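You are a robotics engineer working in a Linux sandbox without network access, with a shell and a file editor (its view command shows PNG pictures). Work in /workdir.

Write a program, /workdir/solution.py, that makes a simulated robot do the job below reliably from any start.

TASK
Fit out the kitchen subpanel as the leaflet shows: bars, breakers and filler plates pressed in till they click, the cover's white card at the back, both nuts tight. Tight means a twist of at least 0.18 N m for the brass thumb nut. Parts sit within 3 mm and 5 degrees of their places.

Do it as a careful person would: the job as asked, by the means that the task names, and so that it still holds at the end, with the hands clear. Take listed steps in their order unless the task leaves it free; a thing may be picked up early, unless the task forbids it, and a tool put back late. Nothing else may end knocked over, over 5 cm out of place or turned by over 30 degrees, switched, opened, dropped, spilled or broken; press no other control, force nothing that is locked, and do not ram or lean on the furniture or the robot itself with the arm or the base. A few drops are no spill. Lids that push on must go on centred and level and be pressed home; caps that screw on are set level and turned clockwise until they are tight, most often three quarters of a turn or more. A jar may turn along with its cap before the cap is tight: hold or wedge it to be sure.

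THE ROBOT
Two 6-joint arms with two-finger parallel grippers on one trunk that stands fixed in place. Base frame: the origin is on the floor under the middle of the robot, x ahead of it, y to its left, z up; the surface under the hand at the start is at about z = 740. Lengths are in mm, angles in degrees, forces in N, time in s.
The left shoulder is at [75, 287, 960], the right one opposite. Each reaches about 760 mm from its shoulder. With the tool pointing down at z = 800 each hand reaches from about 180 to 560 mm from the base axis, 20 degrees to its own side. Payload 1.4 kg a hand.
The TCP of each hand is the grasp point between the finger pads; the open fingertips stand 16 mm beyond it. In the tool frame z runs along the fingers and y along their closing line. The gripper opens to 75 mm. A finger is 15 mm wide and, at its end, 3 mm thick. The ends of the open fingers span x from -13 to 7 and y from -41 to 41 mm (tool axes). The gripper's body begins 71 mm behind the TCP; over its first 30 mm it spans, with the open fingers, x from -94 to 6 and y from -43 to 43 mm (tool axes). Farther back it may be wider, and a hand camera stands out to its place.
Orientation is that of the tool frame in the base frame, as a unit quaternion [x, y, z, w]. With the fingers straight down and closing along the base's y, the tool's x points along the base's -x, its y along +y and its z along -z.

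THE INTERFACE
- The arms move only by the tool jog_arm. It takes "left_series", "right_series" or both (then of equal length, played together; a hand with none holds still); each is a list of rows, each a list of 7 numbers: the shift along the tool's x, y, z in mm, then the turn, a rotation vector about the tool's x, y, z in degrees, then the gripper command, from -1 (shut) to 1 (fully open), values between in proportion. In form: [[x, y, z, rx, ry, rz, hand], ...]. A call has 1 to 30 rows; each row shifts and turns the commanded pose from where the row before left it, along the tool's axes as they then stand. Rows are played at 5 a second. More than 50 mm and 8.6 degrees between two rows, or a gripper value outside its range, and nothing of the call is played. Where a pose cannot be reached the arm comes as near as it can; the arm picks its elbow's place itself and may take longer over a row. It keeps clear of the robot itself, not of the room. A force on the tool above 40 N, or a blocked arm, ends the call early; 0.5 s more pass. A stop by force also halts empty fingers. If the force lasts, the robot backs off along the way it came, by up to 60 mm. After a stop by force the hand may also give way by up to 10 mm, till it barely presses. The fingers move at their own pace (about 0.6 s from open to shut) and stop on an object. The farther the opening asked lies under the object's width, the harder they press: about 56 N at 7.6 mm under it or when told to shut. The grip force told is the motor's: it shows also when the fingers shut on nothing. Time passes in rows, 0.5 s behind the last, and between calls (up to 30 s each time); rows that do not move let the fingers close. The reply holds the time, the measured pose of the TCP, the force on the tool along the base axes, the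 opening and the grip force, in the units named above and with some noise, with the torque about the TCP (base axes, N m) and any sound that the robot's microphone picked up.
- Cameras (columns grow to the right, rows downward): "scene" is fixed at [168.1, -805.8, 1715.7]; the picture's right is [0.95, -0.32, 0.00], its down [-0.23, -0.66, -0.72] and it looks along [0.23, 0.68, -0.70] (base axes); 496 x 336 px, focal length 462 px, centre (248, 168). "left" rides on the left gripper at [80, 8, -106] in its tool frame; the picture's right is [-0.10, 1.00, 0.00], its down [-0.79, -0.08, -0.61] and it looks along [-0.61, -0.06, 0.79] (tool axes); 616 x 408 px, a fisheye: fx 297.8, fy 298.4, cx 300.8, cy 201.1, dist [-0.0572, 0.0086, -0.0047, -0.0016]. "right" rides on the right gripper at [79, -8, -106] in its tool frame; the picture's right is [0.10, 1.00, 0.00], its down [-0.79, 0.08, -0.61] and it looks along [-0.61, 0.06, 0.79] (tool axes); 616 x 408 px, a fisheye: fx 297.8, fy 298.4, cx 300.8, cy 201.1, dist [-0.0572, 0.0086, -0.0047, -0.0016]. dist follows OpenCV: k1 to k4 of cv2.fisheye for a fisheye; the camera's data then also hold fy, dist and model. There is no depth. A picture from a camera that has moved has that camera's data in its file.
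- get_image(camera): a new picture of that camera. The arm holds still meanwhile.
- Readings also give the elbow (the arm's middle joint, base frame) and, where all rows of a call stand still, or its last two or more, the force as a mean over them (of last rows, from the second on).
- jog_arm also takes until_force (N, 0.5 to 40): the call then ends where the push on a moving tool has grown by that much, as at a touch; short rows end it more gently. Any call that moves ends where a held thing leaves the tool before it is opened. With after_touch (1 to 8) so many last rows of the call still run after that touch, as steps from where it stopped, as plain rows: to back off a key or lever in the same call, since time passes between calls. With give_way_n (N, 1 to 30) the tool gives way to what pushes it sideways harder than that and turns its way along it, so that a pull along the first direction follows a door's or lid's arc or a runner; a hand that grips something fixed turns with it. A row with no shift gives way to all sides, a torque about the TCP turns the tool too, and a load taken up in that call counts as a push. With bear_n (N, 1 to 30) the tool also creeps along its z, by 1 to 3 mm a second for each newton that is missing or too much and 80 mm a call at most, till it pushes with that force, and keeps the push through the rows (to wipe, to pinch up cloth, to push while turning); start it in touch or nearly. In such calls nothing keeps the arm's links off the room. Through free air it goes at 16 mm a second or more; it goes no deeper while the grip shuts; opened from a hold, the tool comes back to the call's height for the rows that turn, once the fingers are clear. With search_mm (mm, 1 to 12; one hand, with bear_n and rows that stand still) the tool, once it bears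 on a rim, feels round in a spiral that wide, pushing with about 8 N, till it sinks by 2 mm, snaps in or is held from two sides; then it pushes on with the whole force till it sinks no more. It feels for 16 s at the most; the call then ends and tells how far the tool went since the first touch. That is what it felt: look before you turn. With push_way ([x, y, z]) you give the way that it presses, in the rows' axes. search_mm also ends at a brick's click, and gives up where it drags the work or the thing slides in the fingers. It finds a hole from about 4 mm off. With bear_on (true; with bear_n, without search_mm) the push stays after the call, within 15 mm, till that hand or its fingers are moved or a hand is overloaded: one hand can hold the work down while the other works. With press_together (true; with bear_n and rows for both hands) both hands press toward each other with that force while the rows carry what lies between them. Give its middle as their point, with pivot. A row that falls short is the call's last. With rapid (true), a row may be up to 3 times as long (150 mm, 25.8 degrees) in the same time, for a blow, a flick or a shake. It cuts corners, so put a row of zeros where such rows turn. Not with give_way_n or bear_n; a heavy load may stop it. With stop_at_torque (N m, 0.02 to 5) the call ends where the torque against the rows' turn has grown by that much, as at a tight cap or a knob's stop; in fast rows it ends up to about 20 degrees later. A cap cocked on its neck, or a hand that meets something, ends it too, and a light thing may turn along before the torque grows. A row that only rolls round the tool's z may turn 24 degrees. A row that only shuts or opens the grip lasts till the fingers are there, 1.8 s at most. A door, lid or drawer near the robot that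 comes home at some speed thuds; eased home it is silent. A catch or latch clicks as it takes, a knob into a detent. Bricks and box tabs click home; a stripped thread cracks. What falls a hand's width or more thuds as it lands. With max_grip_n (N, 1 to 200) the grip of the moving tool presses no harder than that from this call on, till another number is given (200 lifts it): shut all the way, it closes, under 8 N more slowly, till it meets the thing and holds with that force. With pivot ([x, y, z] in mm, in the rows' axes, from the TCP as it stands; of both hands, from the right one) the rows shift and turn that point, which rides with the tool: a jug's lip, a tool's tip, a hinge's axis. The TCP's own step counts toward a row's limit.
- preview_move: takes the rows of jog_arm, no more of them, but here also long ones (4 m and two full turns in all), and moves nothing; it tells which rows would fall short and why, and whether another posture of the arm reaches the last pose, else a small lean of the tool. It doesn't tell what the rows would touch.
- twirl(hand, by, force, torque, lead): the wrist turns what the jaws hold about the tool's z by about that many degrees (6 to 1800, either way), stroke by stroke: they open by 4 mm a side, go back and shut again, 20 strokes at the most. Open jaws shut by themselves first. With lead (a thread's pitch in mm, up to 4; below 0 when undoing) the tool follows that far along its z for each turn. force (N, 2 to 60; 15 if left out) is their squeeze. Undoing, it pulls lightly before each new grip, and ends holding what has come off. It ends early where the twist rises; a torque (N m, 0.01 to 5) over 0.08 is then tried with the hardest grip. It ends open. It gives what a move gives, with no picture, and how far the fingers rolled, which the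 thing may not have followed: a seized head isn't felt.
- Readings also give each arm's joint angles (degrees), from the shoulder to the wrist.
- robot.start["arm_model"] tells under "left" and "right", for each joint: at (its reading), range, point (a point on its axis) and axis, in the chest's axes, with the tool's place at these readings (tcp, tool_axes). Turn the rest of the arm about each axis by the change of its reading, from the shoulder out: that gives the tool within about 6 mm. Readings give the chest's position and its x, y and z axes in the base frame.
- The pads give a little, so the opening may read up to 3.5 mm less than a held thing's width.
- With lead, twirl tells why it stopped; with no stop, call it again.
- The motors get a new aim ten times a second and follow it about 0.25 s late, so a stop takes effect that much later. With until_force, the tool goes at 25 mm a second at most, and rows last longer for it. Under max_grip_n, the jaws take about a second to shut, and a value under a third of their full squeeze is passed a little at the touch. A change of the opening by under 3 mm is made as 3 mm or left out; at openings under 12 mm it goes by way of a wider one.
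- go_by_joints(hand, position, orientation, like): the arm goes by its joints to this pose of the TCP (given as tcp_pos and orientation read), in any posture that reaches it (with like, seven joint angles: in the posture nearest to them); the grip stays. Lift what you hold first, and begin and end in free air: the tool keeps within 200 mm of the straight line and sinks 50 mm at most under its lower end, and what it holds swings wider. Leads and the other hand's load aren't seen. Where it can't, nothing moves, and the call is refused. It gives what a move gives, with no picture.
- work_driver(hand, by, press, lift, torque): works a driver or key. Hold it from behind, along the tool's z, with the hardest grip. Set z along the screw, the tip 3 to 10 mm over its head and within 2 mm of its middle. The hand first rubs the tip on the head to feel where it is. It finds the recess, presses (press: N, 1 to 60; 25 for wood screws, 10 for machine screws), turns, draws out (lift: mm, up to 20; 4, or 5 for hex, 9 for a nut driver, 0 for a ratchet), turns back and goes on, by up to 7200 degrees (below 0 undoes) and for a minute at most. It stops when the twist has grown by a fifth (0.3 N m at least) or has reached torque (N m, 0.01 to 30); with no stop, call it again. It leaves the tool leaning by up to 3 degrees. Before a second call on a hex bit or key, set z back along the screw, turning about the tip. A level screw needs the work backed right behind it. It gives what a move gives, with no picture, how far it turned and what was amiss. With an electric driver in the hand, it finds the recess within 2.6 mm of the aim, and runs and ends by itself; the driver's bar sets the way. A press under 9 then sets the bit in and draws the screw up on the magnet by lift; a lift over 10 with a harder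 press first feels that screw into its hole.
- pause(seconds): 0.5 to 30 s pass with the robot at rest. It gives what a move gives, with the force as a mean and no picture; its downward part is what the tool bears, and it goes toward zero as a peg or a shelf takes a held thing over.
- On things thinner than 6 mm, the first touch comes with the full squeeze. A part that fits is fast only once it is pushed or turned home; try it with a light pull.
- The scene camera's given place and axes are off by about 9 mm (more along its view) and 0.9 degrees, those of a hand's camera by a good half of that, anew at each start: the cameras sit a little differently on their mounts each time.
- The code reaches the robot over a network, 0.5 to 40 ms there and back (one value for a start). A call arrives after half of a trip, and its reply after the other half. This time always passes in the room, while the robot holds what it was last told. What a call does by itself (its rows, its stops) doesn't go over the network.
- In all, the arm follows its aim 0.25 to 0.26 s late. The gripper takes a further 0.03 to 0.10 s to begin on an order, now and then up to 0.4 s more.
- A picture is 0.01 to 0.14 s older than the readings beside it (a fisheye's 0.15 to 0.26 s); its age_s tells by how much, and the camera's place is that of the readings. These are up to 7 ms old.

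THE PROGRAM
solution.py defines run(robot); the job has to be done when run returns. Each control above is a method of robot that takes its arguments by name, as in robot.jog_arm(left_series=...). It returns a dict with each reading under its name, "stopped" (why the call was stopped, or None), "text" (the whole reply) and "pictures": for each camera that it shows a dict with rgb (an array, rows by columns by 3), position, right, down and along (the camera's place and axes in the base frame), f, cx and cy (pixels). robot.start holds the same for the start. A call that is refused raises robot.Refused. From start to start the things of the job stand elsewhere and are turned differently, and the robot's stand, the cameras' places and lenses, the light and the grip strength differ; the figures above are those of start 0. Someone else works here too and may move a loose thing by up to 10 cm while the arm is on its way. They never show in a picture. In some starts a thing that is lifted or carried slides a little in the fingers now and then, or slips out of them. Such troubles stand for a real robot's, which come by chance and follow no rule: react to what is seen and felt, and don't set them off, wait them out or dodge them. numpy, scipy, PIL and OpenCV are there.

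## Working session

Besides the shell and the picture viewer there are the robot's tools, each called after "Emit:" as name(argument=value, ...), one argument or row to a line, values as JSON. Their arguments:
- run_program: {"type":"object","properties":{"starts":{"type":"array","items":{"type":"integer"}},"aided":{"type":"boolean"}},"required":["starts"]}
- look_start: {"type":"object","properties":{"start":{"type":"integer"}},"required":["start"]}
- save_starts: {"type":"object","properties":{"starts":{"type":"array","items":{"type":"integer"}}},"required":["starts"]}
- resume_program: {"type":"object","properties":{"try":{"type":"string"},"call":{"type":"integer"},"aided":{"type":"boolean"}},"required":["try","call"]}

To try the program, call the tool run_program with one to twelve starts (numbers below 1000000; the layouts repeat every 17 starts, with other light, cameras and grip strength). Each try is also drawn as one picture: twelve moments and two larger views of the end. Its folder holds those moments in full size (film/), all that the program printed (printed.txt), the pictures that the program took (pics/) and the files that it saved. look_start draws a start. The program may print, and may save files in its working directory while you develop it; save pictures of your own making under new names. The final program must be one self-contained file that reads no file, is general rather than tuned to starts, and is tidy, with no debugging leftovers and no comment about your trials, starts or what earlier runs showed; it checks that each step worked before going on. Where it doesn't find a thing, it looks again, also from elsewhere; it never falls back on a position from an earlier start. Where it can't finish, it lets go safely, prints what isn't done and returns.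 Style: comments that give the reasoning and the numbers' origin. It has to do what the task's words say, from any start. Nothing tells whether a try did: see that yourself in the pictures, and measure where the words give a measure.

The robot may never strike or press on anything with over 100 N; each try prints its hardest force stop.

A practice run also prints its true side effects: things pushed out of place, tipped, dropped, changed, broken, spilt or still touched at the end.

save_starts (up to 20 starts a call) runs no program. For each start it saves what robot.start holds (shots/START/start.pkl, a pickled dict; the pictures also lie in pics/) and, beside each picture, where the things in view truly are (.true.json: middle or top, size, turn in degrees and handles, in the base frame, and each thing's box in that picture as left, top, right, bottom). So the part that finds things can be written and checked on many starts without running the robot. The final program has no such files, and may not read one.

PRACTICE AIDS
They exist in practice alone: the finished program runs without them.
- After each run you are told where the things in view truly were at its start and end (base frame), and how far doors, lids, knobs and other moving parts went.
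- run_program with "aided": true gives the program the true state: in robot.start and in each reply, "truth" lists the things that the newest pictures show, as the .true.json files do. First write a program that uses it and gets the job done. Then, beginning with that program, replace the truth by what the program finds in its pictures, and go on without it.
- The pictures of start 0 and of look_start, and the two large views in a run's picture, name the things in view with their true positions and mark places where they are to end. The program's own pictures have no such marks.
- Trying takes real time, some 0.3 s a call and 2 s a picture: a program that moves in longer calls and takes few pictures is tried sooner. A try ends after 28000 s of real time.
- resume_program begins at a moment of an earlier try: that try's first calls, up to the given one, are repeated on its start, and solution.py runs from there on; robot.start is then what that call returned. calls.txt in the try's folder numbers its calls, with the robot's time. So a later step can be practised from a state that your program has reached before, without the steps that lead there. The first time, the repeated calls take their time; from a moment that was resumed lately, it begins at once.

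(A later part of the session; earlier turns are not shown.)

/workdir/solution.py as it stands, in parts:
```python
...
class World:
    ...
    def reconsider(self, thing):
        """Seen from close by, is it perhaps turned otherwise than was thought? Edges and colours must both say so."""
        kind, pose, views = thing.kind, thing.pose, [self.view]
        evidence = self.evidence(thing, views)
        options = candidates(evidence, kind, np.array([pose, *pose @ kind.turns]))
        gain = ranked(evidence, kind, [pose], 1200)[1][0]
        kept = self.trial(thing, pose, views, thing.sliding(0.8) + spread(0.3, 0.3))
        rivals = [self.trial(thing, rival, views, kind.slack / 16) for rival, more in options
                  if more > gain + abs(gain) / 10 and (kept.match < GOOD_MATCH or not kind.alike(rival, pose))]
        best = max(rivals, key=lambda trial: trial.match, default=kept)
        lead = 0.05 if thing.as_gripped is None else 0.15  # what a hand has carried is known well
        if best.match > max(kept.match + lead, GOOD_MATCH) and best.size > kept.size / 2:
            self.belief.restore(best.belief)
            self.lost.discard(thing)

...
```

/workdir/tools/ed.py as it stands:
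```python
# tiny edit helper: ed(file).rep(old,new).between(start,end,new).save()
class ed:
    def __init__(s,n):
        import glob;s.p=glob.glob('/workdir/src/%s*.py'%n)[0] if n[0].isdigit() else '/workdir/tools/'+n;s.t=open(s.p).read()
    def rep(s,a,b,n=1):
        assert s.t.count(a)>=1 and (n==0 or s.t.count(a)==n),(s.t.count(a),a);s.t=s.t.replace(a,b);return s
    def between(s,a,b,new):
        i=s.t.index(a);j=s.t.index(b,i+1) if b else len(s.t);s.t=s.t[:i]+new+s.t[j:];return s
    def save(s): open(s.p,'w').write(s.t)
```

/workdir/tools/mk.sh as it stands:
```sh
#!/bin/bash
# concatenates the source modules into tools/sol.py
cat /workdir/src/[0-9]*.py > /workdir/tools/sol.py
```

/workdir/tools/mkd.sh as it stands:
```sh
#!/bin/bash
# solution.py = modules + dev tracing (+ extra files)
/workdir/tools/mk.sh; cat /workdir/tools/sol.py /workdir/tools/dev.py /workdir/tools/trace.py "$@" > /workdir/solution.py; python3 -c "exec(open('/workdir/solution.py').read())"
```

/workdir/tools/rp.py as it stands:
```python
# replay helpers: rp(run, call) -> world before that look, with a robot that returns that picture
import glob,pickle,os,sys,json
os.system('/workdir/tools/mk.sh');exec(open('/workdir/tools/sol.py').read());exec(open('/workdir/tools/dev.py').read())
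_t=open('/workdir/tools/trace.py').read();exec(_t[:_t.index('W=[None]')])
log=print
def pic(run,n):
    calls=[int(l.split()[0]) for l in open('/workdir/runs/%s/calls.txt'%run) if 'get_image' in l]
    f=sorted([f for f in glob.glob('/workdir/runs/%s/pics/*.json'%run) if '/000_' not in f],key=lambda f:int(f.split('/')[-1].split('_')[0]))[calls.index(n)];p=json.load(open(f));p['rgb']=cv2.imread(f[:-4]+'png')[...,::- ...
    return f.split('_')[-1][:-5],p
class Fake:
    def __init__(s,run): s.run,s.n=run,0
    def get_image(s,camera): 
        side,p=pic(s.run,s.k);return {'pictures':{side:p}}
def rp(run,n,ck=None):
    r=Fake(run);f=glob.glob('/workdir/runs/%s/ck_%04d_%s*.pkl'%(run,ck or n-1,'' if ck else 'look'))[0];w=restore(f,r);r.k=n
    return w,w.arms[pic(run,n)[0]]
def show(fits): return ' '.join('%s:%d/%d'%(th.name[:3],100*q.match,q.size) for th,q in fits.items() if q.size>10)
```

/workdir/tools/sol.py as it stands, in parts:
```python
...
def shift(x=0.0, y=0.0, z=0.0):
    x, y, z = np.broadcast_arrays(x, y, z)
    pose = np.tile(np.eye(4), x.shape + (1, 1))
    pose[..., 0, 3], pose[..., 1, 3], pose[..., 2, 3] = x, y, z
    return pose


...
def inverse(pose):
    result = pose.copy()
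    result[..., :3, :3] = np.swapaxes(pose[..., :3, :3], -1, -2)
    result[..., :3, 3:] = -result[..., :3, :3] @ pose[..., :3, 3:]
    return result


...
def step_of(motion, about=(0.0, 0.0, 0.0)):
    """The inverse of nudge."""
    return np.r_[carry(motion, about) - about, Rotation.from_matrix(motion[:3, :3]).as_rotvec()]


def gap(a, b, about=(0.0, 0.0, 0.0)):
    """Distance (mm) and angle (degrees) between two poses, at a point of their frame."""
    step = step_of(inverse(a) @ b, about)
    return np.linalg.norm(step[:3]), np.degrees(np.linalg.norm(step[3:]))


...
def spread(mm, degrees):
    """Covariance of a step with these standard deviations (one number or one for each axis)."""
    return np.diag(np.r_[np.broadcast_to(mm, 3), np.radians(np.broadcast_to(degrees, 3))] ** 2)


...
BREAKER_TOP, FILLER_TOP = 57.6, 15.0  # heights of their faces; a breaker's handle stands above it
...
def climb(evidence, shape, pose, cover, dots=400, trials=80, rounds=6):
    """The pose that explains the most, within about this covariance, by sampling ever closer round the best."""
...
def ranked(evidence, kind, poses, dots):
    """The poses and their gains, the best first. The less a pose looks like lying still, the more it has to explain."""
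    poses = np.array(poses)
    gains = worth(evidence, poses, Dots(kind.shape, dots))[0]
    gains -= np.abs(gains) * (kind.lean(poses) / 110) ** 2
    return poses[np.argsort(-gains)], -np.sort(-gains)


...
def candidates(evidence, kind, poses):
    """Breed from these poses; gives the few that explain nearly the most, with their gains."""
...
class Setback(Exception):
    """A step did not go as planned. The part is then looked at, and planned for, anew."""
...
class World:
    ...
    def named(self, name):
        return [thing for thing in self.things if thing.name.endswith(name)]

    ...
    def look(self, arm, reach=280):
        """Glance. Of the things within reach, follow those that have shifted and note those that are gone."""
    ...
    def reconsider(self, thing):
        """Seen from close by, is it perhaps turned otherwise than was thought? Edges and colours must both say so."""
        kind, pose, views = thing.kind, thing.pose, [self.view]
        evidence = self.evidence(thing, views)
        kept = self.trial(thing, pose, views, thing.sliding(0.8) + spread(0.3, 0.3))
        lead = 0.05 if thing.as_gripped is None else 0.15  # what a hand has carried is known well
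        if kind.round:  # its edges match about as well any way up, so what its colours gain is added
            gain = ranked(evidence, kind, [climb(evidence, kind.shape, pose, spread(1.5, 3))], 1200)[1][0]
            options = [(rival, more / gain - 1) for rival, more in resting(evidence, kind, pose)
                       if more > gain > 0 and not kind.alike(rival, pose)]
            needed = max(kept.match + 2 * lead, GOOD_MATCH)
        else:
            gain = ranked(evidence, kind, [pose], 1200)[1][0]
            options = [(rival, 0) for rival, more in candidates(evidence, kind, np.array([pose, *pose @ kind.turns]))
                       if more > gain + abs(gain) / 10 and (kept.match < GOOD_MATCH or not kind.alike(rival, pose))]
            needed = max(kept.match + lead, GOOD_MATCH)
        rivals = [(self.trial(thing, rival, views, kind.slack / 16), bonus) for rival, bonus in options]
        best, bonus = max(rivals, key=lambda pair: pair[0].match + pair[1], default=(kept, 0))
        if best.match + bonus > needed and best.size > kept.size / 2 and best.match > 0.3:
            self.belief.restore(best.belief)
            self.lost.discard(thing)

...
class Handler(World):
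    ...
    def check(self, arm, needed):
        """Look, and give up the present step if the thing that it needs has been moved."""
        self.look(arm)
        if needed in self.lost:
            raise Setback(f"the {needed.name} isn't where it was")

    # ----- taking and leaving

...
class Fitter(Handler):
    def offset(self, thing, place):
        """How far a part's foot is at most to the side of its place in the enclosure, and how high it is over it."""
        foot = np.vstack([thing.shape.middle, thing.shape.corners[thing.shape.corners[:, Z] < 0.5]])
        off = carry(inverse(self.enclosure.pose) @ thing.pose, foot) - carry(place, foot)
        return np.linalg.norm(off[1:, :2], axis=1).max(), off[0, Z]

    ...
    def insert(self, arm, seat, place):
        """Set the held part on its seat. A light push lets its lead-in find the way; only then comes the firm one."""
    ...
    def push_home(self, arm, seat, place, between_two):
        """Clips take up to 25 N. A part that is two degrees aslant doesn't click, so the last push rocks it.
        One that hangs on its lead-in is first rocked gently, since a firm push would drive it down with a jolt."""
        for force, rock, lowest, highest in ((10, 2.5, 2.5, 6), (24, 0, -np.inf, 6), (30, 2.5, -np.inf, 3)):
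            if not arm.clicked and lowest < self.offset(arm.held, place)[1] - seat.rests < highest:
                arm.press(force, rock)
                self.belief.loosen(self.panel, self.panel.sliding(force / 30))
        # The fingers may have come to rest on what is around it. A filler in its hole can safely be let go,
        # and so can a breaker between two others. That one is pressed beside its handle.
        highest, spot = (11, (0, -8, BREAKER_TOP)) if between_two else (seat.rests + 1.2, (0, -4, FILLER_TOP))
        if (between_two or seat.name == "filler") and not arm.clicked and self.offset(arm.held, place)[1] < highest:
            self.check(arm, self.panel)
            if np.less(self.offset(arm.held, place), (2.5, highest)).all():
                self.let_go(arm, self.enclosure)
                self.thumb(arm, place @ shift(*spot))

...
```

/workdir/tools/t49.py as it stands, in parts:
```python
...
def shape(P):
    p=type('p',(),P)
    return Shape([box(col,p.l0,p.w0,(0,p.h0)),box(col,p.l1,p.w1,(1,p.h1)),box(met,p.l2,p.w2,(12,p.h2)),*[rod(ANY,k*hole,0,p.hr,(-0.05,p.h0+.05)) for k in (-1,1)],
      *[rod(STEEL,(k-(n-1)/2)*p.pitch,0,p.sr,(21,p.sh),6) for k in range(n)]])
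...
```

View /workdir/v/a.png

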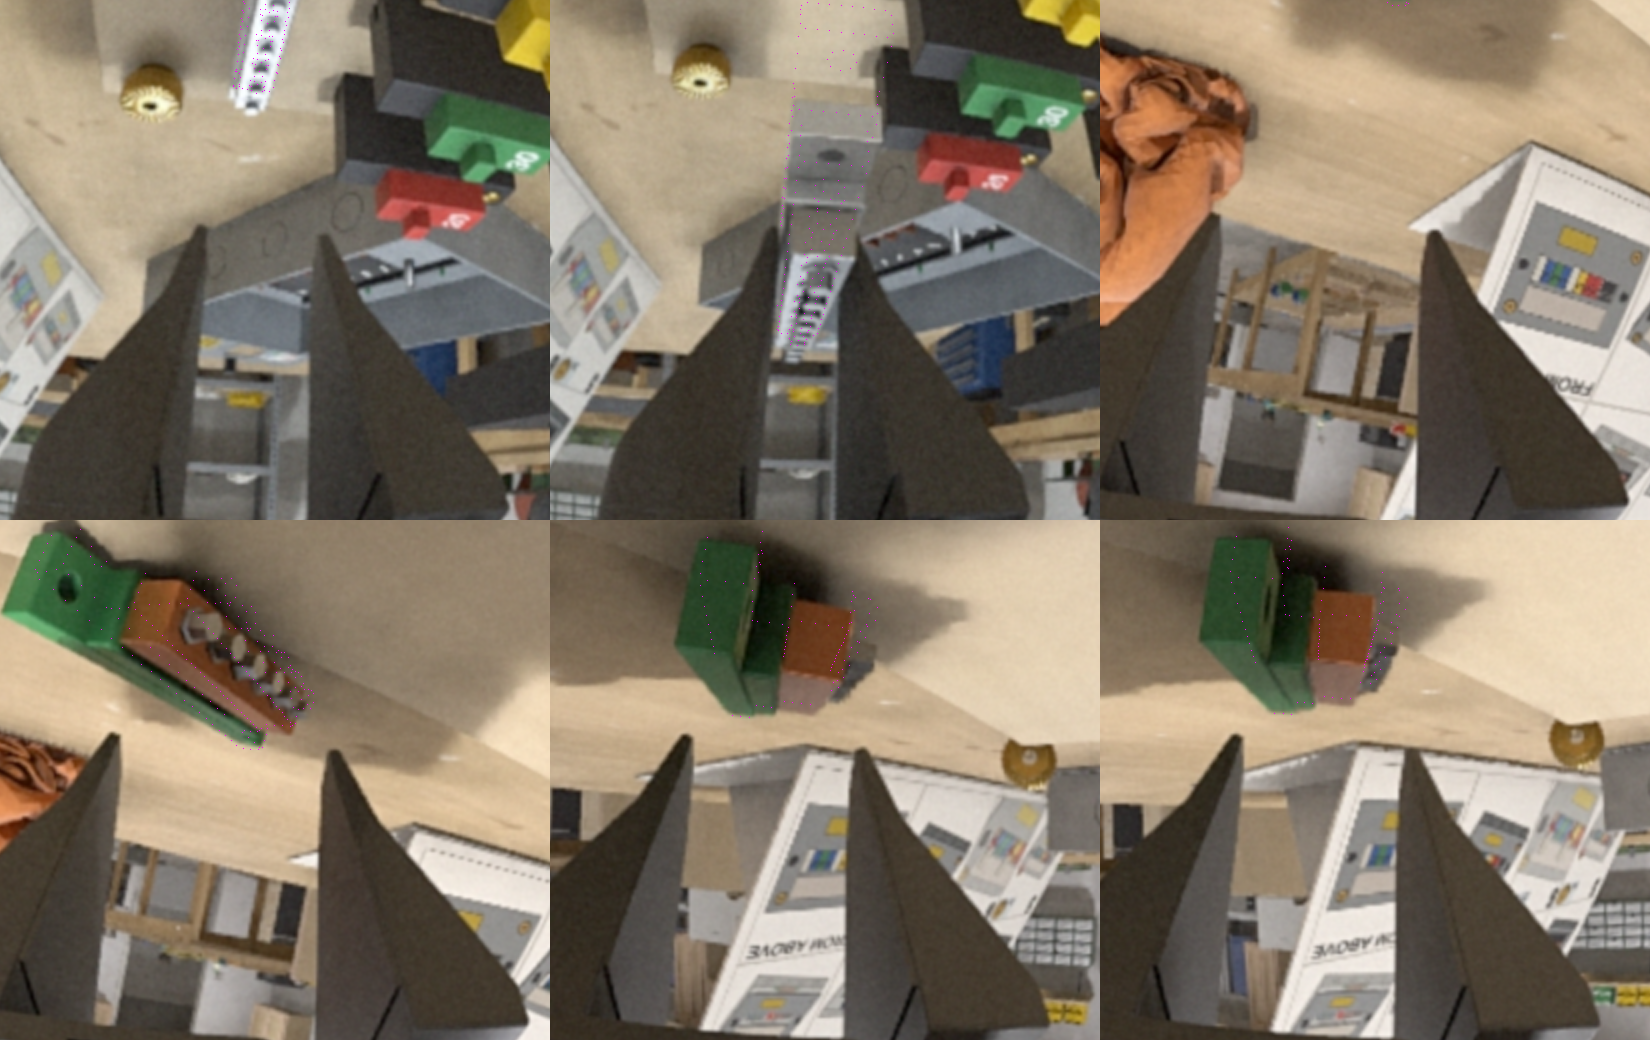

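```bash
cd /workdir/tools; grep -n "def bar_screws" -A5 ../src/30_models.py; python3 - <<'E'
import sys
sys.path.insert(0,'/workdir/tools')
from ed import ed
e=ed('70')
e.rep('''            options = [(rival, 0) for rival, more in candidates(evidence, kind, np.array([pose, *pose @ kind.turns]))
''','''            options = candidates(evidence, kind, np.array([pose, *pose @ kind.turns]))
            if thing.name.endswith("bar"):  # its screws also match when it is taken to be one farther along
                slid = [climb(evidence, kind.shape, start, spread(2, 3)) for start in pose @ shift([-13, 13])]
                options += zip(*ranked(evidence, kind, slid, 1200))
            options = [(rival, 0) for rival, more in options
''')
e.save()
e=ed('85')
e.rep('''        if needed in self.lost:
            raise Setback(''','''        if needed in self.lost:
            if not needed.kind.large:  # it may only have been misjudged from afar
                self.reconsider(needed)
            raise Setback(''')
e.save()
e=ed('90')
e.rep("(seat.rests + 1.2, (0, -4, FILLER_TOP))","(seat.rests + 2, (0, -4, FILLER_TOP))")
e.rep("self.offset(arm.held, place)[1] < highest:","self.offset(arm.held, place)[1] < highest + 2:")
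e.save()
E
./mk.sh; awk 'length>120' sol.py; cat > t83.py <<'E'
exec(open('rp.py').read())
for name,n,nm in (('034_start87',62,'neutral bar'),('034_start87',69,'neutral bar'),('034_start92',106,'ground bar'),('034_start92',117,'ground bar'),('034_start87',192,'ground bar'),('034_start92',82,'ground bar'),('034_start92',115,'ground bar')):
    w,arm=rp(name,n);w.look(arm);th=w.named(nm)[0];p=th.pose;t0=time.process_time();w.reconsider(th)
    print(name,n,step_of(inverse(p)@th.pose,th.shape.middle)[:3].round(),gap(p,th.pose)[1].round(),th in w.lost,'%.1fs'%(time.process_time()-t0))
E
python3 t83.py; grep -n "def filler_solids" -A6 ../src/30_models.py
```

```text
67:def bar_screws(hole, count):
68-    return [rod(STEEL, (hole - 10.6) * (2 * k + 1 - count) / count, 0, 2.5, (23, 28.5), 6) for k in range(count)]
69-
70-
71-def filler_solids():
72-    return [box(WHITE, 8.8, 24.4, (7, FILLER_TOP)), box(WHITE, 8, 21, (0, 8))]
034_start87 62 [-0.  0.  0.] 0.0 False 1.4s
034_start87 69 [15.  1.  3.] 9.0 False 0.7s
034_start92 106 [4. 7. 2.] 8.0 False 1.3s
034_start92 117 [4. 7. 1.] 173.0 False 0.6s
034_start87 192 [ 0. -0.  0.] 0.0 False 0.4s
034_start92 82 [-0.  0. -0.] 0.0 False 0.4s
034_start92 115 [-0. -0. -0.] 0.0 False 0.5s
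71:def filler_solids():
72-    return [box(WHITE, 8.8, 24.4, (7, FILLER_TOP)), box(WHITE, 8, 21, (0, 8))]
73-
74-
75-def nut_solids():
76-    collar, head = rod(BRASS, 0, 0, 8.8, (0, 7), 16), rod(BRASS, 0, 0, NUT_WIDTH / 2, (6, NUT_HEIGHT), 24)
77-    return [collar, head, rod(BLACK, 0, 0, 3.2, (-0.05, NUT_HEIGHT + 0.05))]
```

```bash
cd /workdir/tools; sed -i 's/pose @ shift(\[-13, 13\])/pose @ shift([-11, 11])/' ../src/70_world.py; python3 t83.py | head -3; ./mkd.sh; rm -rf ../src_bak9; cp -r ../src ../src_bak9
ps aux | grep "python3 t" | head -3; df -h /workdir | tail -1
```

```text
034_start87 62 [8. 2. 2.] 5.0 False 1.5s
034_start87 69 [14.  0.  4.] 8.0 False 0.8s
034_start92 106 [4. 7. 2.] 8.0 False 1.3s
agent    16266  0.0  0.0   4320  2668 ?        S    04:15   0:00 grep python3 t
/dev/vda        252G   16G   67G  19% /
```

Emit:
run_program(
  starts=[120,127,128,132,133,134,135,122,119,126],
  aided=true,
)

```text
start 120: the program ran to its end; ended at 1163 s after 673 calls; force stops 0; side effects: none; picture: runs/035_start120/film.png
truly, at the start (base frame, mm): subpanel enclosure middle [355.0, 49.0, 775.0], turned 3.0 degrees; subpanel cover middle [388.0, 440.0, 753.0], turned -18.0 degrees; black double breaker middle [295.0, -127.0, 782.0], turned -90.0 degrees; red single breaker middle [405.0, -117.0, 782.0], turned -90.0 degrees; red single breaker middle [295.0, -250.0, 782.0], turned -90.0 degrees; yellow single breaker middle [405.0, -223.0, 782.0], turned -90.0 degrees; blue single breaker middle [295.0, -195.0, 782.0], turned -90.0 degrees; green single breaker middle [405.0, -170.0, 782.0], turned -90.0 degrees; blue single breaker middle [295.0, -305.0, 782.0], turned -90.0 degrees; white neutral bar middle [480.0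, -168.0, 761.0], turned -90.0 degrees; green ground bar middle [553.0, -248.0, 756.0], turned -154.0 degrees; white filler plate middle [397.0, -270.0, 756.0], turned -90.0 degrees; white filler plate middle [397.0, -320.0, 756.0], turned -90.0 degrees; brass thumb nut middle [497.0, -312.0, 757.0], turned -168.0 degrees; brass thumb nut middle [544.0, 5.0, 748.0], turned 57.0 degrees; breaker carrier middle [390.0, -215.0, 748.0], turned -90.0 degrees
truly, at the end (base frame, mm): subpanel enclosure middle [355.0, 49.0, 775.0], turned 3.0 degrees; subpanel cover middle [354.0, 48.0, 808.0], turned 3.0 degrees; black double breaker middle [279.0, 45.0, 782.0], turned 3.0 degrees; red single breaker middle [308.0, 46.0, 782.0], turned 3.0 degrees; red single breaker middle [326.0, 47.0, 782.0], turned 3.0 degrees; yellow single breaker middle [345.0, 48.0, 782.0], turned 3.0 degrees; blue single breaker middle [383.0, 50.0, 782.0], turned 3.0 degrees; green single breaker middle [402.0, 51.0, 781.0], turned 3.0 degrees; blue single breaker middle [421.0, 52.0, 782.0], turned 2.0 degrees; white filler plate middle [363.0, 49.0, 799.0], turned -177.0 degrees; white filler plate middle [439.0, 53.0, 799.0], turned -178.0 degrees; brass thumb nut middle [463.0, 135.0, 805.0], turned -89.0 degrees; brass thumb nut middle [247.0, -37.0, 805.0], turned -33.0 degrees; breaker carrier middle [390.0, -215.0, 748.0], turned -90.0 degrees
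Setback: the cover slipped out of the fingers
The subpanel is fitted out.

start 127: the program ran to its end; ended at 1547 s after 944 calls; force stops 0; side effects: none; picture: runs/035_start127/film.png
truly, at the start (base frame, mm): subpanel enclosure middle [481.0, 209.0, 775.0], turned -49.0 degrees; subpanel cover middle [517.0, 570.0, 753.0], turned -106.0 degrees; black double breaker middle [395.0, -27.0, 782.0], turned -90.0 degrees; red single breaker middle [505.0, -17.0, 782.0], turned -90.0 degrees; red single breaker middle [395.0, -150.0, 782.0], turned -90.0 degrees; yellow single breaker middle [505.0, -123.0, 782.0], turned -90.0 degrees; blue single breaker middle [395.0, -95.0, 782.0], turned -90.0 degrees; green single breaker middle [505.0, -70.0, 782.0], turned -90.0 degrees; blue single breaker middle [395.0, -205.0, 782.0], turned -90.0 degrees; white neutral bar middle [580.0, -68.0, 761.0], turned -90.0 degrees; green ground bar middle [707.0, -149.0, 748.0], turned 82.0 degrees; white filler plate middle [497.0, -170.0, 756.0], turned -90.0 degrees; white filler plate middle [497.0, -220.0, 756.0], turned -90.0 degrees; brass thumb nut middle [573.0, -210.0, 757.0], turned -90.0 degrees; breaker carrier middle [490.0, -115.0, 748.0], turned -90.0 degrees
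truly, at the end (base frame, mm): subpanel enclosure middle [481.0, 209.0, 775.0], turned -49.0 degrees; subpanel cover middle [482.0, 208.0, 808.0], turned -49.0 degrees; black double breaker middle [431.0, 266.0, 782.0], turned -49.0 degrees; red single breaker middle [450.0, 245.0, 782.0], turned -49.0 degrees; red single breaker middle [462.0, 230.0, 782.0], turned -49.0 degrees; yellow single breaker middle [475.0, 216.0, 782.0], turned -50.0 degrees; blue single breaker middle [499.0, 187.0, 782.0], turned -49.0 degrees; green single breaker middle [512.0, 173.0, 782.0], turned -49.0 degrees; blue single breaker middle [524.0, 158.0, 782.0], turned -49.0 degrees; white filler plate middle [488.0, 201.0, 799.0], turned -49.0 degrees; white filler plate middle [538.0, 144.0, 799.0], turned 132.0 degrees; brass thumb nut middle [615.0, 176.0, 805.0], turned 96.0 degrees; brass thumb nut middle [347.0, 241.0, 805.0], turned -70.0 degrees; breaker carrier middle [490.0, -115.0, 748.0], turned -90.0 degrees
The subpanel is fitted out.

start 128: the program ran to its end; ended at 1760 s after 1031 calls; force stops 0; side effects: none; picture: runs/035_start128/film.png
truly, at the start (base frame, mm): subpanel enclosure middle [408.0, 201.0, 775.0], turned 110.0 degrees; subpanel cover middle [367.0, 568.0, 753.0], turned -75.0 degrees; black double breaker middle [221.0, -18.0, 765.0], turned 180.0 degrees; red single breaker middle [405.0, -17.0, 782.0], turned -90.0 degrees; red single breaker middle [295.0, -150.0, 782.0], turned -90.0 degrees; yellow single breaker middle [405.0, -123.0, 782.0], turned -90.0 degrees; blue single breaker middle [228.0, -122.0, 757.0], turned 180.0 degrees; green single breaker middle [405.0, -70.0, 782.0], turned -90.0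 degrees; blue single breaker middle [295.0, -205.0, 782.0], turned -90.0 degrees; white neutral bar middle [480.0, -68.0, 761.0], turned -90.0 degrees; green ground bar middle [520.0, -175.0, 761.0], turned -90.0 degrees; white filler plate middle [397.0, -170.0, 756.0], turned -90.0 degrees; white filler plate middle [397.0, -220.0, 756.0], turned -90.0 degrees; brass thumb nut middle [462.0, -185.0, 757.0], turned 66.0 degrees; brass thumb nut middle [523.0, -30.0, 757.0], turned -90.0 degrees; breaker carrier middle [390.0, -115.0, 748.0], turned -90.0 degrees
truly, at the end (base frame, mm): subpanel enclosure middle [408.0, 201.0, 775.0], turned 110.0 degrees; subpanel cover middle [407.0, 200.0, 808.0], turned 110.0 degrees; black double breaker middle [434.0, 130.0, 782.0], turned 110.0 degrees; red single breaker middle [418.0, 174.0, 782.0], turned 110.0 degrees; red single breaker middle [424.0, 157.0, 782.0], turned 111.0 degrees; yellow single breaker middle [411.0, 192.0, 782.0], turned 110.0 degrees; blue single breaker middle [398.0, 228.0, 782.0], turned 110.0 degrees; green single breaker middle [391.0, 246.0, 782.0], turned 110.0 degrees; blue single breaker middle [385.0, 264.0, 782.0], turned 110.0 degrees; white filler plate middle [404.0, 210.0, 798.0], turned -70.0 degrees; white filler plate middle [378.0, 280.0, 799.0], turned -70.0 degrees; brass thumb nut middle [294.0, 279.0, 805.0], turned 109.0 degrees; breaker carrier middle [390.0, -115.0, 748.0], turned -90.0 degrees
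Setback: the green breaker slipped out of the fingers
Setback: no way to bring a blue breaker to its place
Setback: stopped in row 6 (left hand): the held thing left the tool; the commanded pose is now the measured one
Setback: the black breaker slipped out of the fingers
Setback: the hand didn't get down
The subpanel is fitted out.

start 132: the program ran to its end; ended at 1702 s after 971 calls; force stops 0; side effects: none; picture: runs/035_start132/film.png
truly, at the start (base frame, mm): subpanel enclosure middle [512.0, 234.0, 775.0], turned -86.0 degrees; subpanel cover middle [453.0, 597.0, 753.0], turned 74.0 degrees; black double breaker middle [324.0, 84.0, 763.0], turned 124.0 degrees; red single breaker middle [505.0, 33.0, 782.0], turned -90.0 degrees; red single breaker middle [395.0, -100.0, 782.0], turned -90.0 degrees; yellow single breaker middle [505.0, -73.0, 782.0], turned -90.0 degrees; blue single breaker middle [395.0, -45.0, 782.0], turned -90.0 degrees; green single breaker middle [505.0, -20.0, 782.0], turned -90.0 degrees; blue single breaker middle [395.0, -155.0, 782.0], turned -90.0 degrees; white neutral bar middle [580.0, -18.0, 761.0], turned -90.0 degrees; green ground bar middle [671.0, -96.0, 753.0], turned -134.0 degrees; white filler plate middle [497.0, -120.0, 756.0], turned -90.0 degrees; white filler plate middle [497.0, -170.0, 756.0], turned -90.0 degrees; brass thumb nut middle [563.0, -156.0, 757.0], turned 138.0 degrees; brass thumb nut middle [683.0, 152.0, 748.0], turned -107.0 degrees; breaker carrier middle [490.0, -65.0, 748.0], turned -90.0 degrees
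truly, at the end (base frame, mm): subpanel enclosure middle [482.0, 231.0, 775.0], turned -86.0 degrees; subpanel cover middle [483.0, 230.0, 808.0], turned -86.0 degrees; black double breaker middle [477.0, 307.0, 782.0], turned -86.0 degrees; red single breaker middle [479.0, 279.0, 782.0], turned -85.0 degrees; red single breaker middle [480.0, 260.0, 782.0], turned -85.0 degrees; yellow single breaker middle [482.0, 241.0, 782.0], turned -86.0 degrees; blue single breaker middle [484.0, 203.0, 782.0], turned -86.0 degrees; green single breaker middle [486.0, 184.0, 782.0], turned -86.0 degrees; blue single breaker middle [487.0, 165.0, 782.0], turned -86.0 degrees; white filler plate middle [483.0, 221.0, 799.0], turned 94.0 degrees; white filler plate middle [489.0, 145.0, 799.0], turned 94.0 degrees; brass thumb nut middle [570.0, 126.0, 805.0], turned 179.0 degrees; brass thumb nut middle [394.0, 337.0, 805.0], turned -99.0 degrees
The subpanel is fitted out.

start 133: the program ran to its end; ended at 1606 s after 939 calls; force stops 0; side effects: none; picture: runs/035_start133/film.png
truly, at the start (base frame, mm): subpanel enclosure middle [460.0, 316.0, 775.0], turned 178.0 degrees; subpanel cover middle [461.0, 609.0, 753.0], turned 8.0 degrees; black double breaker middle [347.0, 140.0, 764.0], turned 119.0 degrees; red single breaker middle [461.0, 161.0, 773.0], turned -112.0 degrees; red single breaker middle [395.0, -50.0, 782.0], turned -90.0 degrees; yellow single breaker middle [505.0, -23.0, 782.0], turned -90.0 degrees; blue single breaker middle [322.0, 51.0, 756.0], turned 180.0 degrees; green single breaker middle [505.0, 30.0, 782.0], turned -90.0 degrees; blue single breaker middle [395.0, -105.0, 782.0], turned -90.0 degrees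; white neutral bar middle [580.0, 52.0, 757.0], turned -89.0 degrees; green ground bar middle [634.0, -89.0, 757.0], turned 114.0 degrees; white filler plate middle [497.0, -70.0, 756.0], turned -90.0 degrees; white filler plate middle [497.0, -120.0, 756.0], turned -90.0 degrees; brass thumb nut middle [573.0, -110.0, 757.0], turned -90.0 degrees; brass thumb nut middle [664.0, 163.0, 748.0], turned 40.0 degrees; breaker carrier middle [490.0, -15.0, 748.0], turned -90.0 degrees
truly, at the end (base frame, mm): subpanel enclosure middle [460.0, 316.0, 775.0], turned 178.0 degrees; subpanel cover middle [460.0, 316.0, 808.0], turned 178.0 degrees; black double breaker middle [536.0, 314.0, 782.0], turned 178.0 degrees; red single breaker middle [488.0, 315.0, 782.0], turned 178.0 degrees; red single breaker middle [507.0, 314.0, 782.0], turned 179.0 degrees; yellow single breaker middle [469.0, 316.0, 782.0], turned 178.0 degrees; blue single breaker middle [393.0, 318.0, 782.0], turned 178.0 degrees; green single breaker middle [412.0, 317.0, 782.0], turned 178.0 degrees; blue single breaker middle [431.0, 317.0, 782.0], turned 178.0 degrees; white filler plate middle [451.0, 316.0, 799.0], turned -1.0 degrees; white filler plate middle [375.0, 318.0, 799.0], turned 179.0 degrees; brass thumb nut middle [345.0, 239.0, 805.0], turned -60.0 degrees; brass thumb nut middle [574.0, 392.0, 805.0], turned 30.0 degrees
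The subpanel is fitted out.

start 134: the program ran to its end; ended at 1308 s after 780 calls; force stops 1, the hardest at 40 N; side effects: none; picture: runs/035_start134/film.png
truly, at the start (base frame, mm): subpanel enclosure middle [393.0, 180.0, 775.0], turned -8.0 degrees; subpanel cover middle [388.0, 515.0, 753.0], turned 36.0 degrees; black double breaker middle [283.0, -86.0, 782.0], turned -84.0 degrees; red single breaker middle [391.0, -65.0, 782.0], turned -84.0 degrees; red single breaker middle [295.0, -208.0, 782.0], turned -84.0 degrees; yellow single breaker middle [402.0, -170.0, 782.0], turned -84.0 degrees; blue single breaker middle [289.0, -153.0, 782.0], turned -84.0 degrees; green single breaker middle [396.0, -118.0, 782.0], turned -84.0 degrees; blue single breaker middle [300.0, -263.0, 782.0], turned -84.0 degrees; white neutral bar middle [471.0, -109.0, 761.0], turned -84.0 degrees; green ground bar middle [552.0, -198.0, 755.0], turned -110.0 degrees; white filler plate middle [373.0, -214.0, 756.0], turned 119.0 degrees; white filler plate middle [403.0, -268.0, 756.0], turned -84.0 degrees; brass thumb nut middle [478.0, -250.0, 757.0], turned -84.0 degrees; brass thumb nut middle [556.0, 22.0, 748.0], turned 6.0 degrees; breaker carrier middle [386.0, -164.0, 748.0], turned -84.0 degrees
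truly, at the end (base frame, mm): subpanel enclosure middle [393.0, 180.0, 775.0], turned -8.0 degrees; subpanel cover middle [394.0, 180.0, 808.0], turned -8.0 degrees; black double breaker middle [318.0, 191.0, 782.0], turned -8.0 degrees; red single breaker middle [346.0, 187.0, 782.0], turned -8.0 degrees; red single breaker middle [365.0, 184.0, 782.0], turned -8.0 degrees; yellow single breaker middle [384.0, 181.0, 782.0], turned -8.0 degrees; blue single breaker middle [421.0, 176.0, 782.0], turned -9.0 degrees; green single breaker middle [440.0, 174.0, 782.0], turned -9.0 degrees; blue single breaker middle [459.0, 171.0, 782.0], turned -8.0 degrees; white filler plate middle [403.0, 178.0, 799.0], turned 172.0 degrees; white filler plate middle [479.0, 168.0, 799.0], turned -8.0 degrees; brass thumb nut middle [515.0, 244.0, 805.0], turned -27.0 degrees; brass thumb nut middle [271.0, 116.0, 805.0], turned -97.0 degrees; breaker carrier middle [386.0, -164.0, 748.0], turned -84.0 degrees
Setback: the neutral bar slipped out of the fingers
Setback: stopped in row 7 (left hand): the force on the tool passed its limit at 40 N (the readings are from after the stop); the commanded pose is now the measured one
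The subpanel is fitted out.

start 135: the program ran to its end; ended at 1585 s after 910 calls; force stops 0; side effects: none; picture: runs/035_start135/film.png
truly, at the start (base frame, mm): subpanel enclosure middle [498.0, 238.0, 775.0], turned 21.0 degrees; subpanel cover middle [481.0, 610.0, 753.0], turned -109.0 degrees; black double breaker middle [395.0, 23.0, 782.0], turned -90.0 degrees; red single breaker middle [505.0, 33.0, 782.0], turned -90.0 degrees; red single breaker middle [395.0, -100.0, 782.0], turned -90.0 degrees; yellow single breaker middle [505.0, -73.0, 782.0], turned -90.0 degrees; blue single breaker middle [395.0, -45.0, 782.0], turned -90.0 degrees; green single breaker middle [505.0, -20.0, 782.0], turned -90.0 degrees; blue single breaker middle [395.0, -155.0, 782.0], turned -90.0 degrees; white neutral bar middle [580.0, -18.0, 761.0], turned -90.0 degrees; green ground bar middle [627.0, -152.0, 757.0], turned -60.0 degrees; white filler plate middle [497.0, -120.0, 756.0], turned -90.0 degrees; white filler plate middle [497.0, -170.0, 756.0], turned -90.0 degrees; brass thumb nut middle [573.0, -160.0, 757.0], turned -90.0 degrees; brass thumb nut middle [623.0, 20.0, 757.0], turned -90.0 degrees; breaker carrier middle [490.0, -65.0, 748.0], turned -90.0 degrees
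truly, at the end (base frame, mm): subpanel enclosure middle [498.0, 238.0, 775.0], turned 21.0 degrees; subpanel cover middle [498.0, 238.0, 808.0], turned 21.0 degrees; black double breaker middle [428.0, 210.0, 782.0], turned 21.0 degrees; red single breaker middle [454.0, 221.0, 782.0], turned 21.0 degrees; red single breaker middle [472.0, 227.0, 782.0], turned 21.0 degrees; yellow single breaker middle [490.0, 234.0, 782.0], turned 21.0 degrees; blue single breaker middle [525.0, 248.0, 782.0], turned 21.0 degrees; green single breaker middle [543.0, 255.0, 782.0], turned 22.0 degrees; blue single breaker middle [560.0, 262.0, 782.0], turned 21.0 degrees; white filler plate middle [507.0, 242.0, 799.0], turned 21.0 degrees; white filler plate middle [578.0, 269.0, 799.0], turned 21.0 degrees; brass thumb nut middle [574.0, 353.0, 805.0], turned -6.0 degrees; brass thumb nut middle [423.0, 122.0, 805.0], turned -171.0 degrees
Setback: stopped in row 5 (right hand): the held thing left the tool; the commanded pose is now the measured one
Setback: the ground bar slipped out of the fingers
The subpanel is fitted out.

start 122: the program ran to its end; ended at 1760 s after 1024 calls; force stops 0; side effects: none; picture: runs/035_start122/film.png
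truly, at the start (base frame, mm): subpanel enclosure middle [484.0, 159.0, 775.0], turned -163.0 degrees; subpanel cover middle [493.0, 462.0, 753.0], turned 94.0 degrees; black double breaker middle [395.0, -127.0, 782.0], turned -90.0 degrees; red single breaker middle [484.0, -42.0, 749.0], turned -54.0 degrees; red single breaker middle [395.0, -250.0, 782.0], turned -90.0 degrees; yellow single breaker middle [505.0, -223.0, 782.0], turned -90.0 degrees; blue single breaker middle [395.0, -195.0, 782.0], turned -90.0 degrees; green single breaker middle [505.0, -170.0, 782.0], turned -90.0 degrees; blue single breaker middle [395.0, -305.0, 782.0], turned -90.0 degrees; white neutral bar middle [580.0, -168.0, 761.0], turned -90.0 degrees; green ground bar middle [676.0, -286.0, 748.0], turned -62.0 degrees; white filler plate middle [497.0, -270.0, 756.0], turned -90.0 degrees; white filler plate middle [497.0, -320.0, 756.0], turned -90.0 degrees; brass thumb nut middle [600.0, -285.0, 757.0], turned 58.0 degrees; brass thumb nut middle [623.0, -80.0, 752.0], turned -91.0 degrees; breaker carrier middle [490.0, -215.0, 748.0], turned -90.0 degrees
truly, at the end (base frame, mm): subpanel enclosure middle [484.0, 159.0, 775.0], turned -163.0 degrees; subpanel cover middle [484.0, 159.0, 808.0], turned -163.0 degrees; black double breaker middle [557.0, 181.0, 782.0], turned -163.0 degrees; red single breaker middle [512.0, 167.0, 782.0], turned -163.0 degrees; red single breaker middle [530.0, 173.0, 782.0], turned -162.0 degrees; yellow single breaker middle [493.0, 162.0, 782.0], turned -163.0 degrees; blue single breaker middle [421.0, 139.0, 782.0], turned -163.0 degrees; green single breaker middle [439.0, 145.0, 782.0], turned -163.0 degrees; blue single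 breaker middle [457.0, 151.0, 782.0], turned -162.0 degrees; white filler plate middle [475.0, 156.0, 799.0], turned 18.0 degrees; brass thumb nut middle [400.0, 50.0, 805.0], turned 79.0 degrees; brass thumb nut middle [568.0, 268.0, 805.0], turned 92.0 degrees; breaker carrier middle [490.0, -215.0, 748.0], turned -90.0 degrees
Setback: the black breaker slipped out of the fingers
Setback: the black breaker slipped out of the fingers
Setback: the cover slipped out of the fingers
Setback: the nut isn't where it was
The subpanel is fitted out.

start 119: the program ran to its end; ended at 1575 s after 921 calls; force stops 0; side effects: none; picture: runs/035_start119/film.png
truly, at the start (base frame, mm): subpanel enclosure middle [463.0, 160.0, 775.0], turned -96.0 degrees; subpanel cover middle [539.0, 494.0, 753.0], turned 90.0 degrees; black double breaker middle [361.0, -59.0, 782.0], turned -7.0 degrees; red single breaker middle [448.0, -66.0, 782.0], turned 87.0 degrees; red single breaker middle [404.0, -184.0, 782.0], turned -91.0 degrees; yellow single breaker middle [515.0, -160.0, 782.0], turned -91.0 degrees; blue single breaker middle [405.0, -129.0, 782.0], turned -91.0 degrees; green single breaker middle [516.0, -107.0, 782.0], turned -91.0 degrees; blue single breaker middle [403.0, -239.0, 782.0], turned -91.0 degrees; white neutral bar middle [591.0, -107.0, 761.0], turned -91.0 degrees; green ground bar middle [628.0, -214.0, 761.0], turned -91.0 degrees; white filler plate middle [505.0, -207.0, 756.0], turned -91.0 degrees; white filler plate middle [504.0, -257.0, 756.0], turned -91.0 degrees; brass thumb nut middle [580.0, -249.0, 757.0], turned -91.0 degrees; brass thumb nut middle [691.0, 27.0, 748.0], turned -166.0 degrees;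 breaker carrier middle [500.0, -152.0, 748.0], turned -91.0 degrees
truly, at the end (base frame, mm): subpanel enclosure middle [464.0, 160.0, 775.0], turned -96.0 degrees; subpanel cover middle [465.0, 161.0, 808.0], turned -96.0 degrees; black double breaker middle [471.0, 235.0, 782.0], turned -96.0 degrees; red single breaker middle [468.0, 207.0, 782.0], turned -97.0 degrees; red single breaker middle [467.0, 188.0, 782.0], turned -96.0 degrees; yellow single breaker middle [465.0, 169.0, 782.0], turned -96.0 degrees; blue single breaker middle [461.0, 132.0, 782.0], turned -96.0 degrees; green single breaker middle [459.0, 113.0, 782.0], turned -96.0 degrees; blue single breaker middle [457.0, 94.0, 782.0], turned -95.0 degrees; white filler plate middle [464.0, 151.0, 799.0], turned -96.0 degrees; white filler plate middle [456.0, 76.0, 799.0], turned -95.0 degrees; brass thumb nut middle [532.0, 40.0, 805.0], turned -54.0 degrees; brass thumb nut middle [396.0, 280.0, 805.0], turned -165.0 degrees; breaker carrier middle [500.0, -152.0, 748.0], turned -91.0 degrees
The subpanel is fitted out.

start 126: the program ran to its end; ended at 1520 s after 896 calls; force stops 0; side effects: none; picture: runs/035_start126/film.png
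truly, at the start (base frame, mm): subpanel enclosure middle [520.0, 284.0, 775.0], turned 7.0 degrees; subpanel cover middle [483.0, 610.0, 753.0], turned -32.0 degrees; black double breaker middle [329.0, 48.0, 768.0], turned 161.0 degrees; red single breaker middle [422.0, 87.0, 754.0], turned 90.0 degrees; red single breaker middle [395.0, -100.0, 782.0], turned -90.0 degrees; yellow single breaker middle [505.0, -73.0, 782.0], turned -90.0 degrees; blue single breaker middle [395.0, -45.0, 782.0], turned -90.0 degrees; green single breaker middle [505.0, -20.0, 782.0], turned -90.0 degrees; blue single breaker middle [395.0, -155.0, 782.0], turned -90.0 degrees; white neutral bar middle [580.0, -18.0, 761.0], turned -90.0 degrees; green ground bar middle [648.0, -97.0, 757.0], turned -115.0 degrees; white filler plate middle [474.0, -122.0, 756.0], turned 100.0 degrees; white filler plate middle [497.0, -170.0, 756.0], turned -90.0 degrees; brass thumb nut middle [565.0, -148.0, 757.0], turned -46.0 degrees; brass thumb nut middle [646.0, 75.0, 753.0], turned -16.0 degrees; breaker carrier middle [490.0, -65.0, 748.0], turned -90.0 degrees
truly, at the end (base frame, mm): subpanel enclosure middle [520.0, 284.0, 775.0], turned 7.0 degrees; subpanel cover middle [521.0, 283.0, 808.0], turned 7.0 degrees; black double breaker middle [444.0, 275.0, 782.0], turned 7.0 degrees; red single breaker middle [473.0, 278.0, 782.0], turned 8.0 degrees; red single breaker middle [492.0, 281.0, 782.0], turned 7.0 degrees; yellow single breaker middle [510.0, 283.0, 782.0], turned 6.0 degrees; blue single breaker middle [548.0, 288.0, 782.0], turned 6.0 degrees; green single breaker middle [567.0, 290.0, 782.0], turned 7.0 degrees; blue single breaker middle [586.0, 292.0, 782.0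], turned 7.0 degrees; white filler plate middle [529.0, 285.0, 798.0], turned -173.0 degrees; white filler plate middle [606.0, 294.0, 799.0], turned -173.0 degrees; brass thumb nut middle [621.0, 377.0, 805.0], turned -25.0 degrees; brass thumb nut middle [418.0, 191.0, 805.0], turned -20.0 degrees
Setback: the ground bar slipped out of the fingers
The subpanel is fitted out.
```

```bash
cd /workdir; n=$(grep -n "force on the tool passed" runs/035_start134/log.txt | head -1 | cut -d: -f1); sed -n "$((n-22)),$((n+22))p" runs/035_start134/log.txt | cut -c1-190
```

```text
    look 243 l d0.8/0.2 enc:65/145 red:62/189 neu:36/117 hand[-0.1 -0.   0.1  0.2 -0.1  0.2] rel[ 5.1 -1.4 75.  -0.2 -0.4  0.7] F[ 1. -0. -0.] TRUE[ 5.4 -1.2 74. ] 1.0/1
    look 246 l d1.0/0.0 enc:67/135 red:48/81 red:53/155 neu:39/154 hand[-0.  -0.1  0.  -0.3  0.2  0.1] rel[ 3.2 -0.1 25.7 -0.3  0.2  0.3] F[ 0. -1.  1.] TRUE[ 2.3 -0.6 25. ] 0.0/1
    look 248 l d1.3/0.3 enc:64/128 red:46/77 red:53/138 neu:40/153 hand[ 0.   0.  -0.1 -0.  -0.1 -0.4] rel[ 0.8  0.9 21.4 -0.5 -0.2 -0.5] F[ 0. -1.  0.] TRUE[ 0.1  1.1 20. ] 0.0/1
    look 250 l d0.8/0.2 enc:62/121 red:48/70 red:52/140 neu:38/151 hand[-0.   0.   0.   0.1  0.1  0. ] rel[ 0.8  0.6 16.3  0.   0.2 -0. ] F[-1.  1. -1.] TRUE[ 0.2  0.1 15. ] 0.0/1
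    look 252 l d0.8/0.1 enc:63/103 red:54/81 neu:44/135 hand[-0.8  0.   0.2  0.   2.2  0.2] rel[ 2.5 -0.4  1.4  0.1  1.7 -0. ] F[-3.  2.  8.] TRUE[ 2.3 -0.6  1. ] 0.0/2
      ! 254  left hand out of reach, approached as far as the arm can: row 7 (row 7: the arm would meet the robot's body; short by 4.0 mm and 1.0 degrees) heard: snap
    press 24 moved [-5.5  2.2 -4.3] [-3. -0. 22.] True
    look 258 l d1.1/0.3 enc:81/189 neu:30/93 
INSTALL yellow breaker [258 t405 c117] 315MB
  plan 0.0s yellow breaker [ 398. -176.  782.] yaw-84 tilt1 left fam0 tilt31>30 skew0 FINAL
  take [258 t405 c117]
    look 261 l d0.8/0.1  
    look 263 l d0.8/0.1  
    down [ 0.7 -0.1  0.1  0.1  0.2 -0. ] [-1.  2. -0.]
    look 269 l d1.6/0.3 yel:74/200 hand[ 0.5 -0.1 -0.   0.1  1.   0.2]
  took True w41.8/41.8 [-1.4 -0.1  0.3 -0.2  0.8 -0.1]
  plan 0.0s yellow breaker [ 384. -160.  865.] yaw-83 tilt2 left fam-1 tilt29>31 skew0 FINAL
  insert [269 t420 c119] tilt31
    look 272 l d1.0/0.2 enc:66/181 yel:58/187 neu:41/82 hand[ 0.3  0.1 -0.2 -0.1  0.1  0.1] rel[  2.   -1.4 104.5  -0.9   0.4  -0.4] F[ 1. -1. -1.] TRUE[  1.7  -2.1 103. ] 0.0/0
    look 274 l d1.0/0.2 enc:65/166 yel:56/194 neu:38/99 hand[0.1 0.  0.  0.1 0.3 0. ] rel[ 6.1  0.2 74.9 -0.3 -0.1  0.2] F[-0. -0. -1.] TRUE[ 5.5 -0.5 74. ] 0.0/1
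    look 277 l d1.2/0.3 enc:67/123 red:43/80 yel:43/156 neu:45/150 hand[-0.2 -0.   0.1 -0.3 -0.3  0.1] rel[ 1.1 -1.1 26.5 -0.1 -0.2  0.5] F[-0.  0. -0.] TRUE[ 0.6 -1.2 25. ] 0.0/1
    look 279 l d1.5/0.1 enc:70/126 red:41/80 neu:42/155 yel:42/147 hand[ 0.1  0.  -0.1  0.  -0.1 -0.2] rel[ 0.5 -0.3 21.7  0.1 -0.1 -0.5] F[-0. -0.  0.] TRUE[-0.5 -0.4 21. ] 0.0/1
      ! 280 stopped in row 7 (left hand): the force on the tool passed its limit at 40 N (the readings are from after the stop); the commanded pose is now the measured one 
 SETBACK [280 t435 c122] stopped in row 7 (left hand): the force on the tool passed its limit at 40 N (the readings are from after the stop); the commanded pose is now the measured one
  plan 0.0s yellow breaker [380. 177. 784.] yaw-8 tilt0 left fam-1 tilt31>31 skew0 FINAL
  insert [280 t435 c122] tilt31
    look 283 l d1.3/0.2 enc:67/191 yel:58/206 neu:40/77 hand[-0.4 -0.   0.1  0.3  1.   0.1] rel[  4.1   1.2 105.5   0.1   0.6   0.3] F[-1.  0. -1.] TRUE[  3.4   0.2 104. ] 0.0/1
    look 285 l d1.2/0.2 enc:67/164 yel:54/194 neu:37/104 hand[-0.   0.  -0.   0.   0.1 -0. ] rel[ 5.8  0.1 73.1  0.2  0.3  0.3] F[ 0. -0. -0.] TRUE[ 5.5 -0.5 72. ] 0.0/1
    look 288 l d1.1/0.1 enc:73/118 red:40/81 yel:43/158 neu:44/146 hand[-0.  -0.   0.1 -0.1 -0.6  0.2] rel[ 2.2 -0.6 27.9 -0.3 -0.8  0.3] F[0. 0. 0.] TRUE[ 1.6 -1.1 27. ] 0.0/1
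    look 290 l d0.8/0.1 enc:73/126 red:44/76 neu:46/155 yel:41/146 hand[-0.  -0.1  0.1 -0.3 -0.   0.1] rel[ 0.1  0.  22.3 -0.5 -0.  -0.2] F[ 1.  0. -0.] TRUE[-0.5 -0.4 21. ] 0.0/1
    look 292 l d0.9/0.2 enc:66/102 red:43/70 neu:43/150 yel:45/92 hand[-0.1  0.  -0.2  0.2  0.3 -0.3] rel[ 2.1 -0.1  1.5 -0.1 -0.1 -0.5] F[-4.  0.  9.] TRUE[ 1.4 -0.1  1. ] 0.0/1
      ! 294  heard: snap
    press 24 moved [-1.4 -0.3 -1.1] [-3.  2.  3.] True
    look 298 l d1.1/0.2 enc:74/192 neu:37/113 
INSTALL blue breaker [298 t458 c127] 315MB
  plan 0.0s blue breaker [ 285. -159.  782.] yaw-84 tilt0 left fam1 tilt0>0 skew0 FINAL
  take [298 t458 c127]
    look 300 l d0.8/0.3 enc:78/236 
    look 302 l d1.1/0.1 enc:81/216 
    look 304 l d1.5/0.2 enc:79/209 
    down [ 0.6  0.4 -1.7 -0.1  0.1 -0. ] [-0.  1.  0.]
    look 311 l d1.0/0.2 enc:78/220 blu:67/102 hand[-0.  -0.4  0.8  0.3 -0.3  0.3]
  took True w18.1/17.6 [-1.  -0.1  0.9 -0.3  0.2 -0.3]
  plan 0.0s blue breaker [ 282. -151.  880.] yaw-84 tilt0 left fam-1 tilt1>0 skew0 FINAL
  insert [311 t477 c129] tilt0
```

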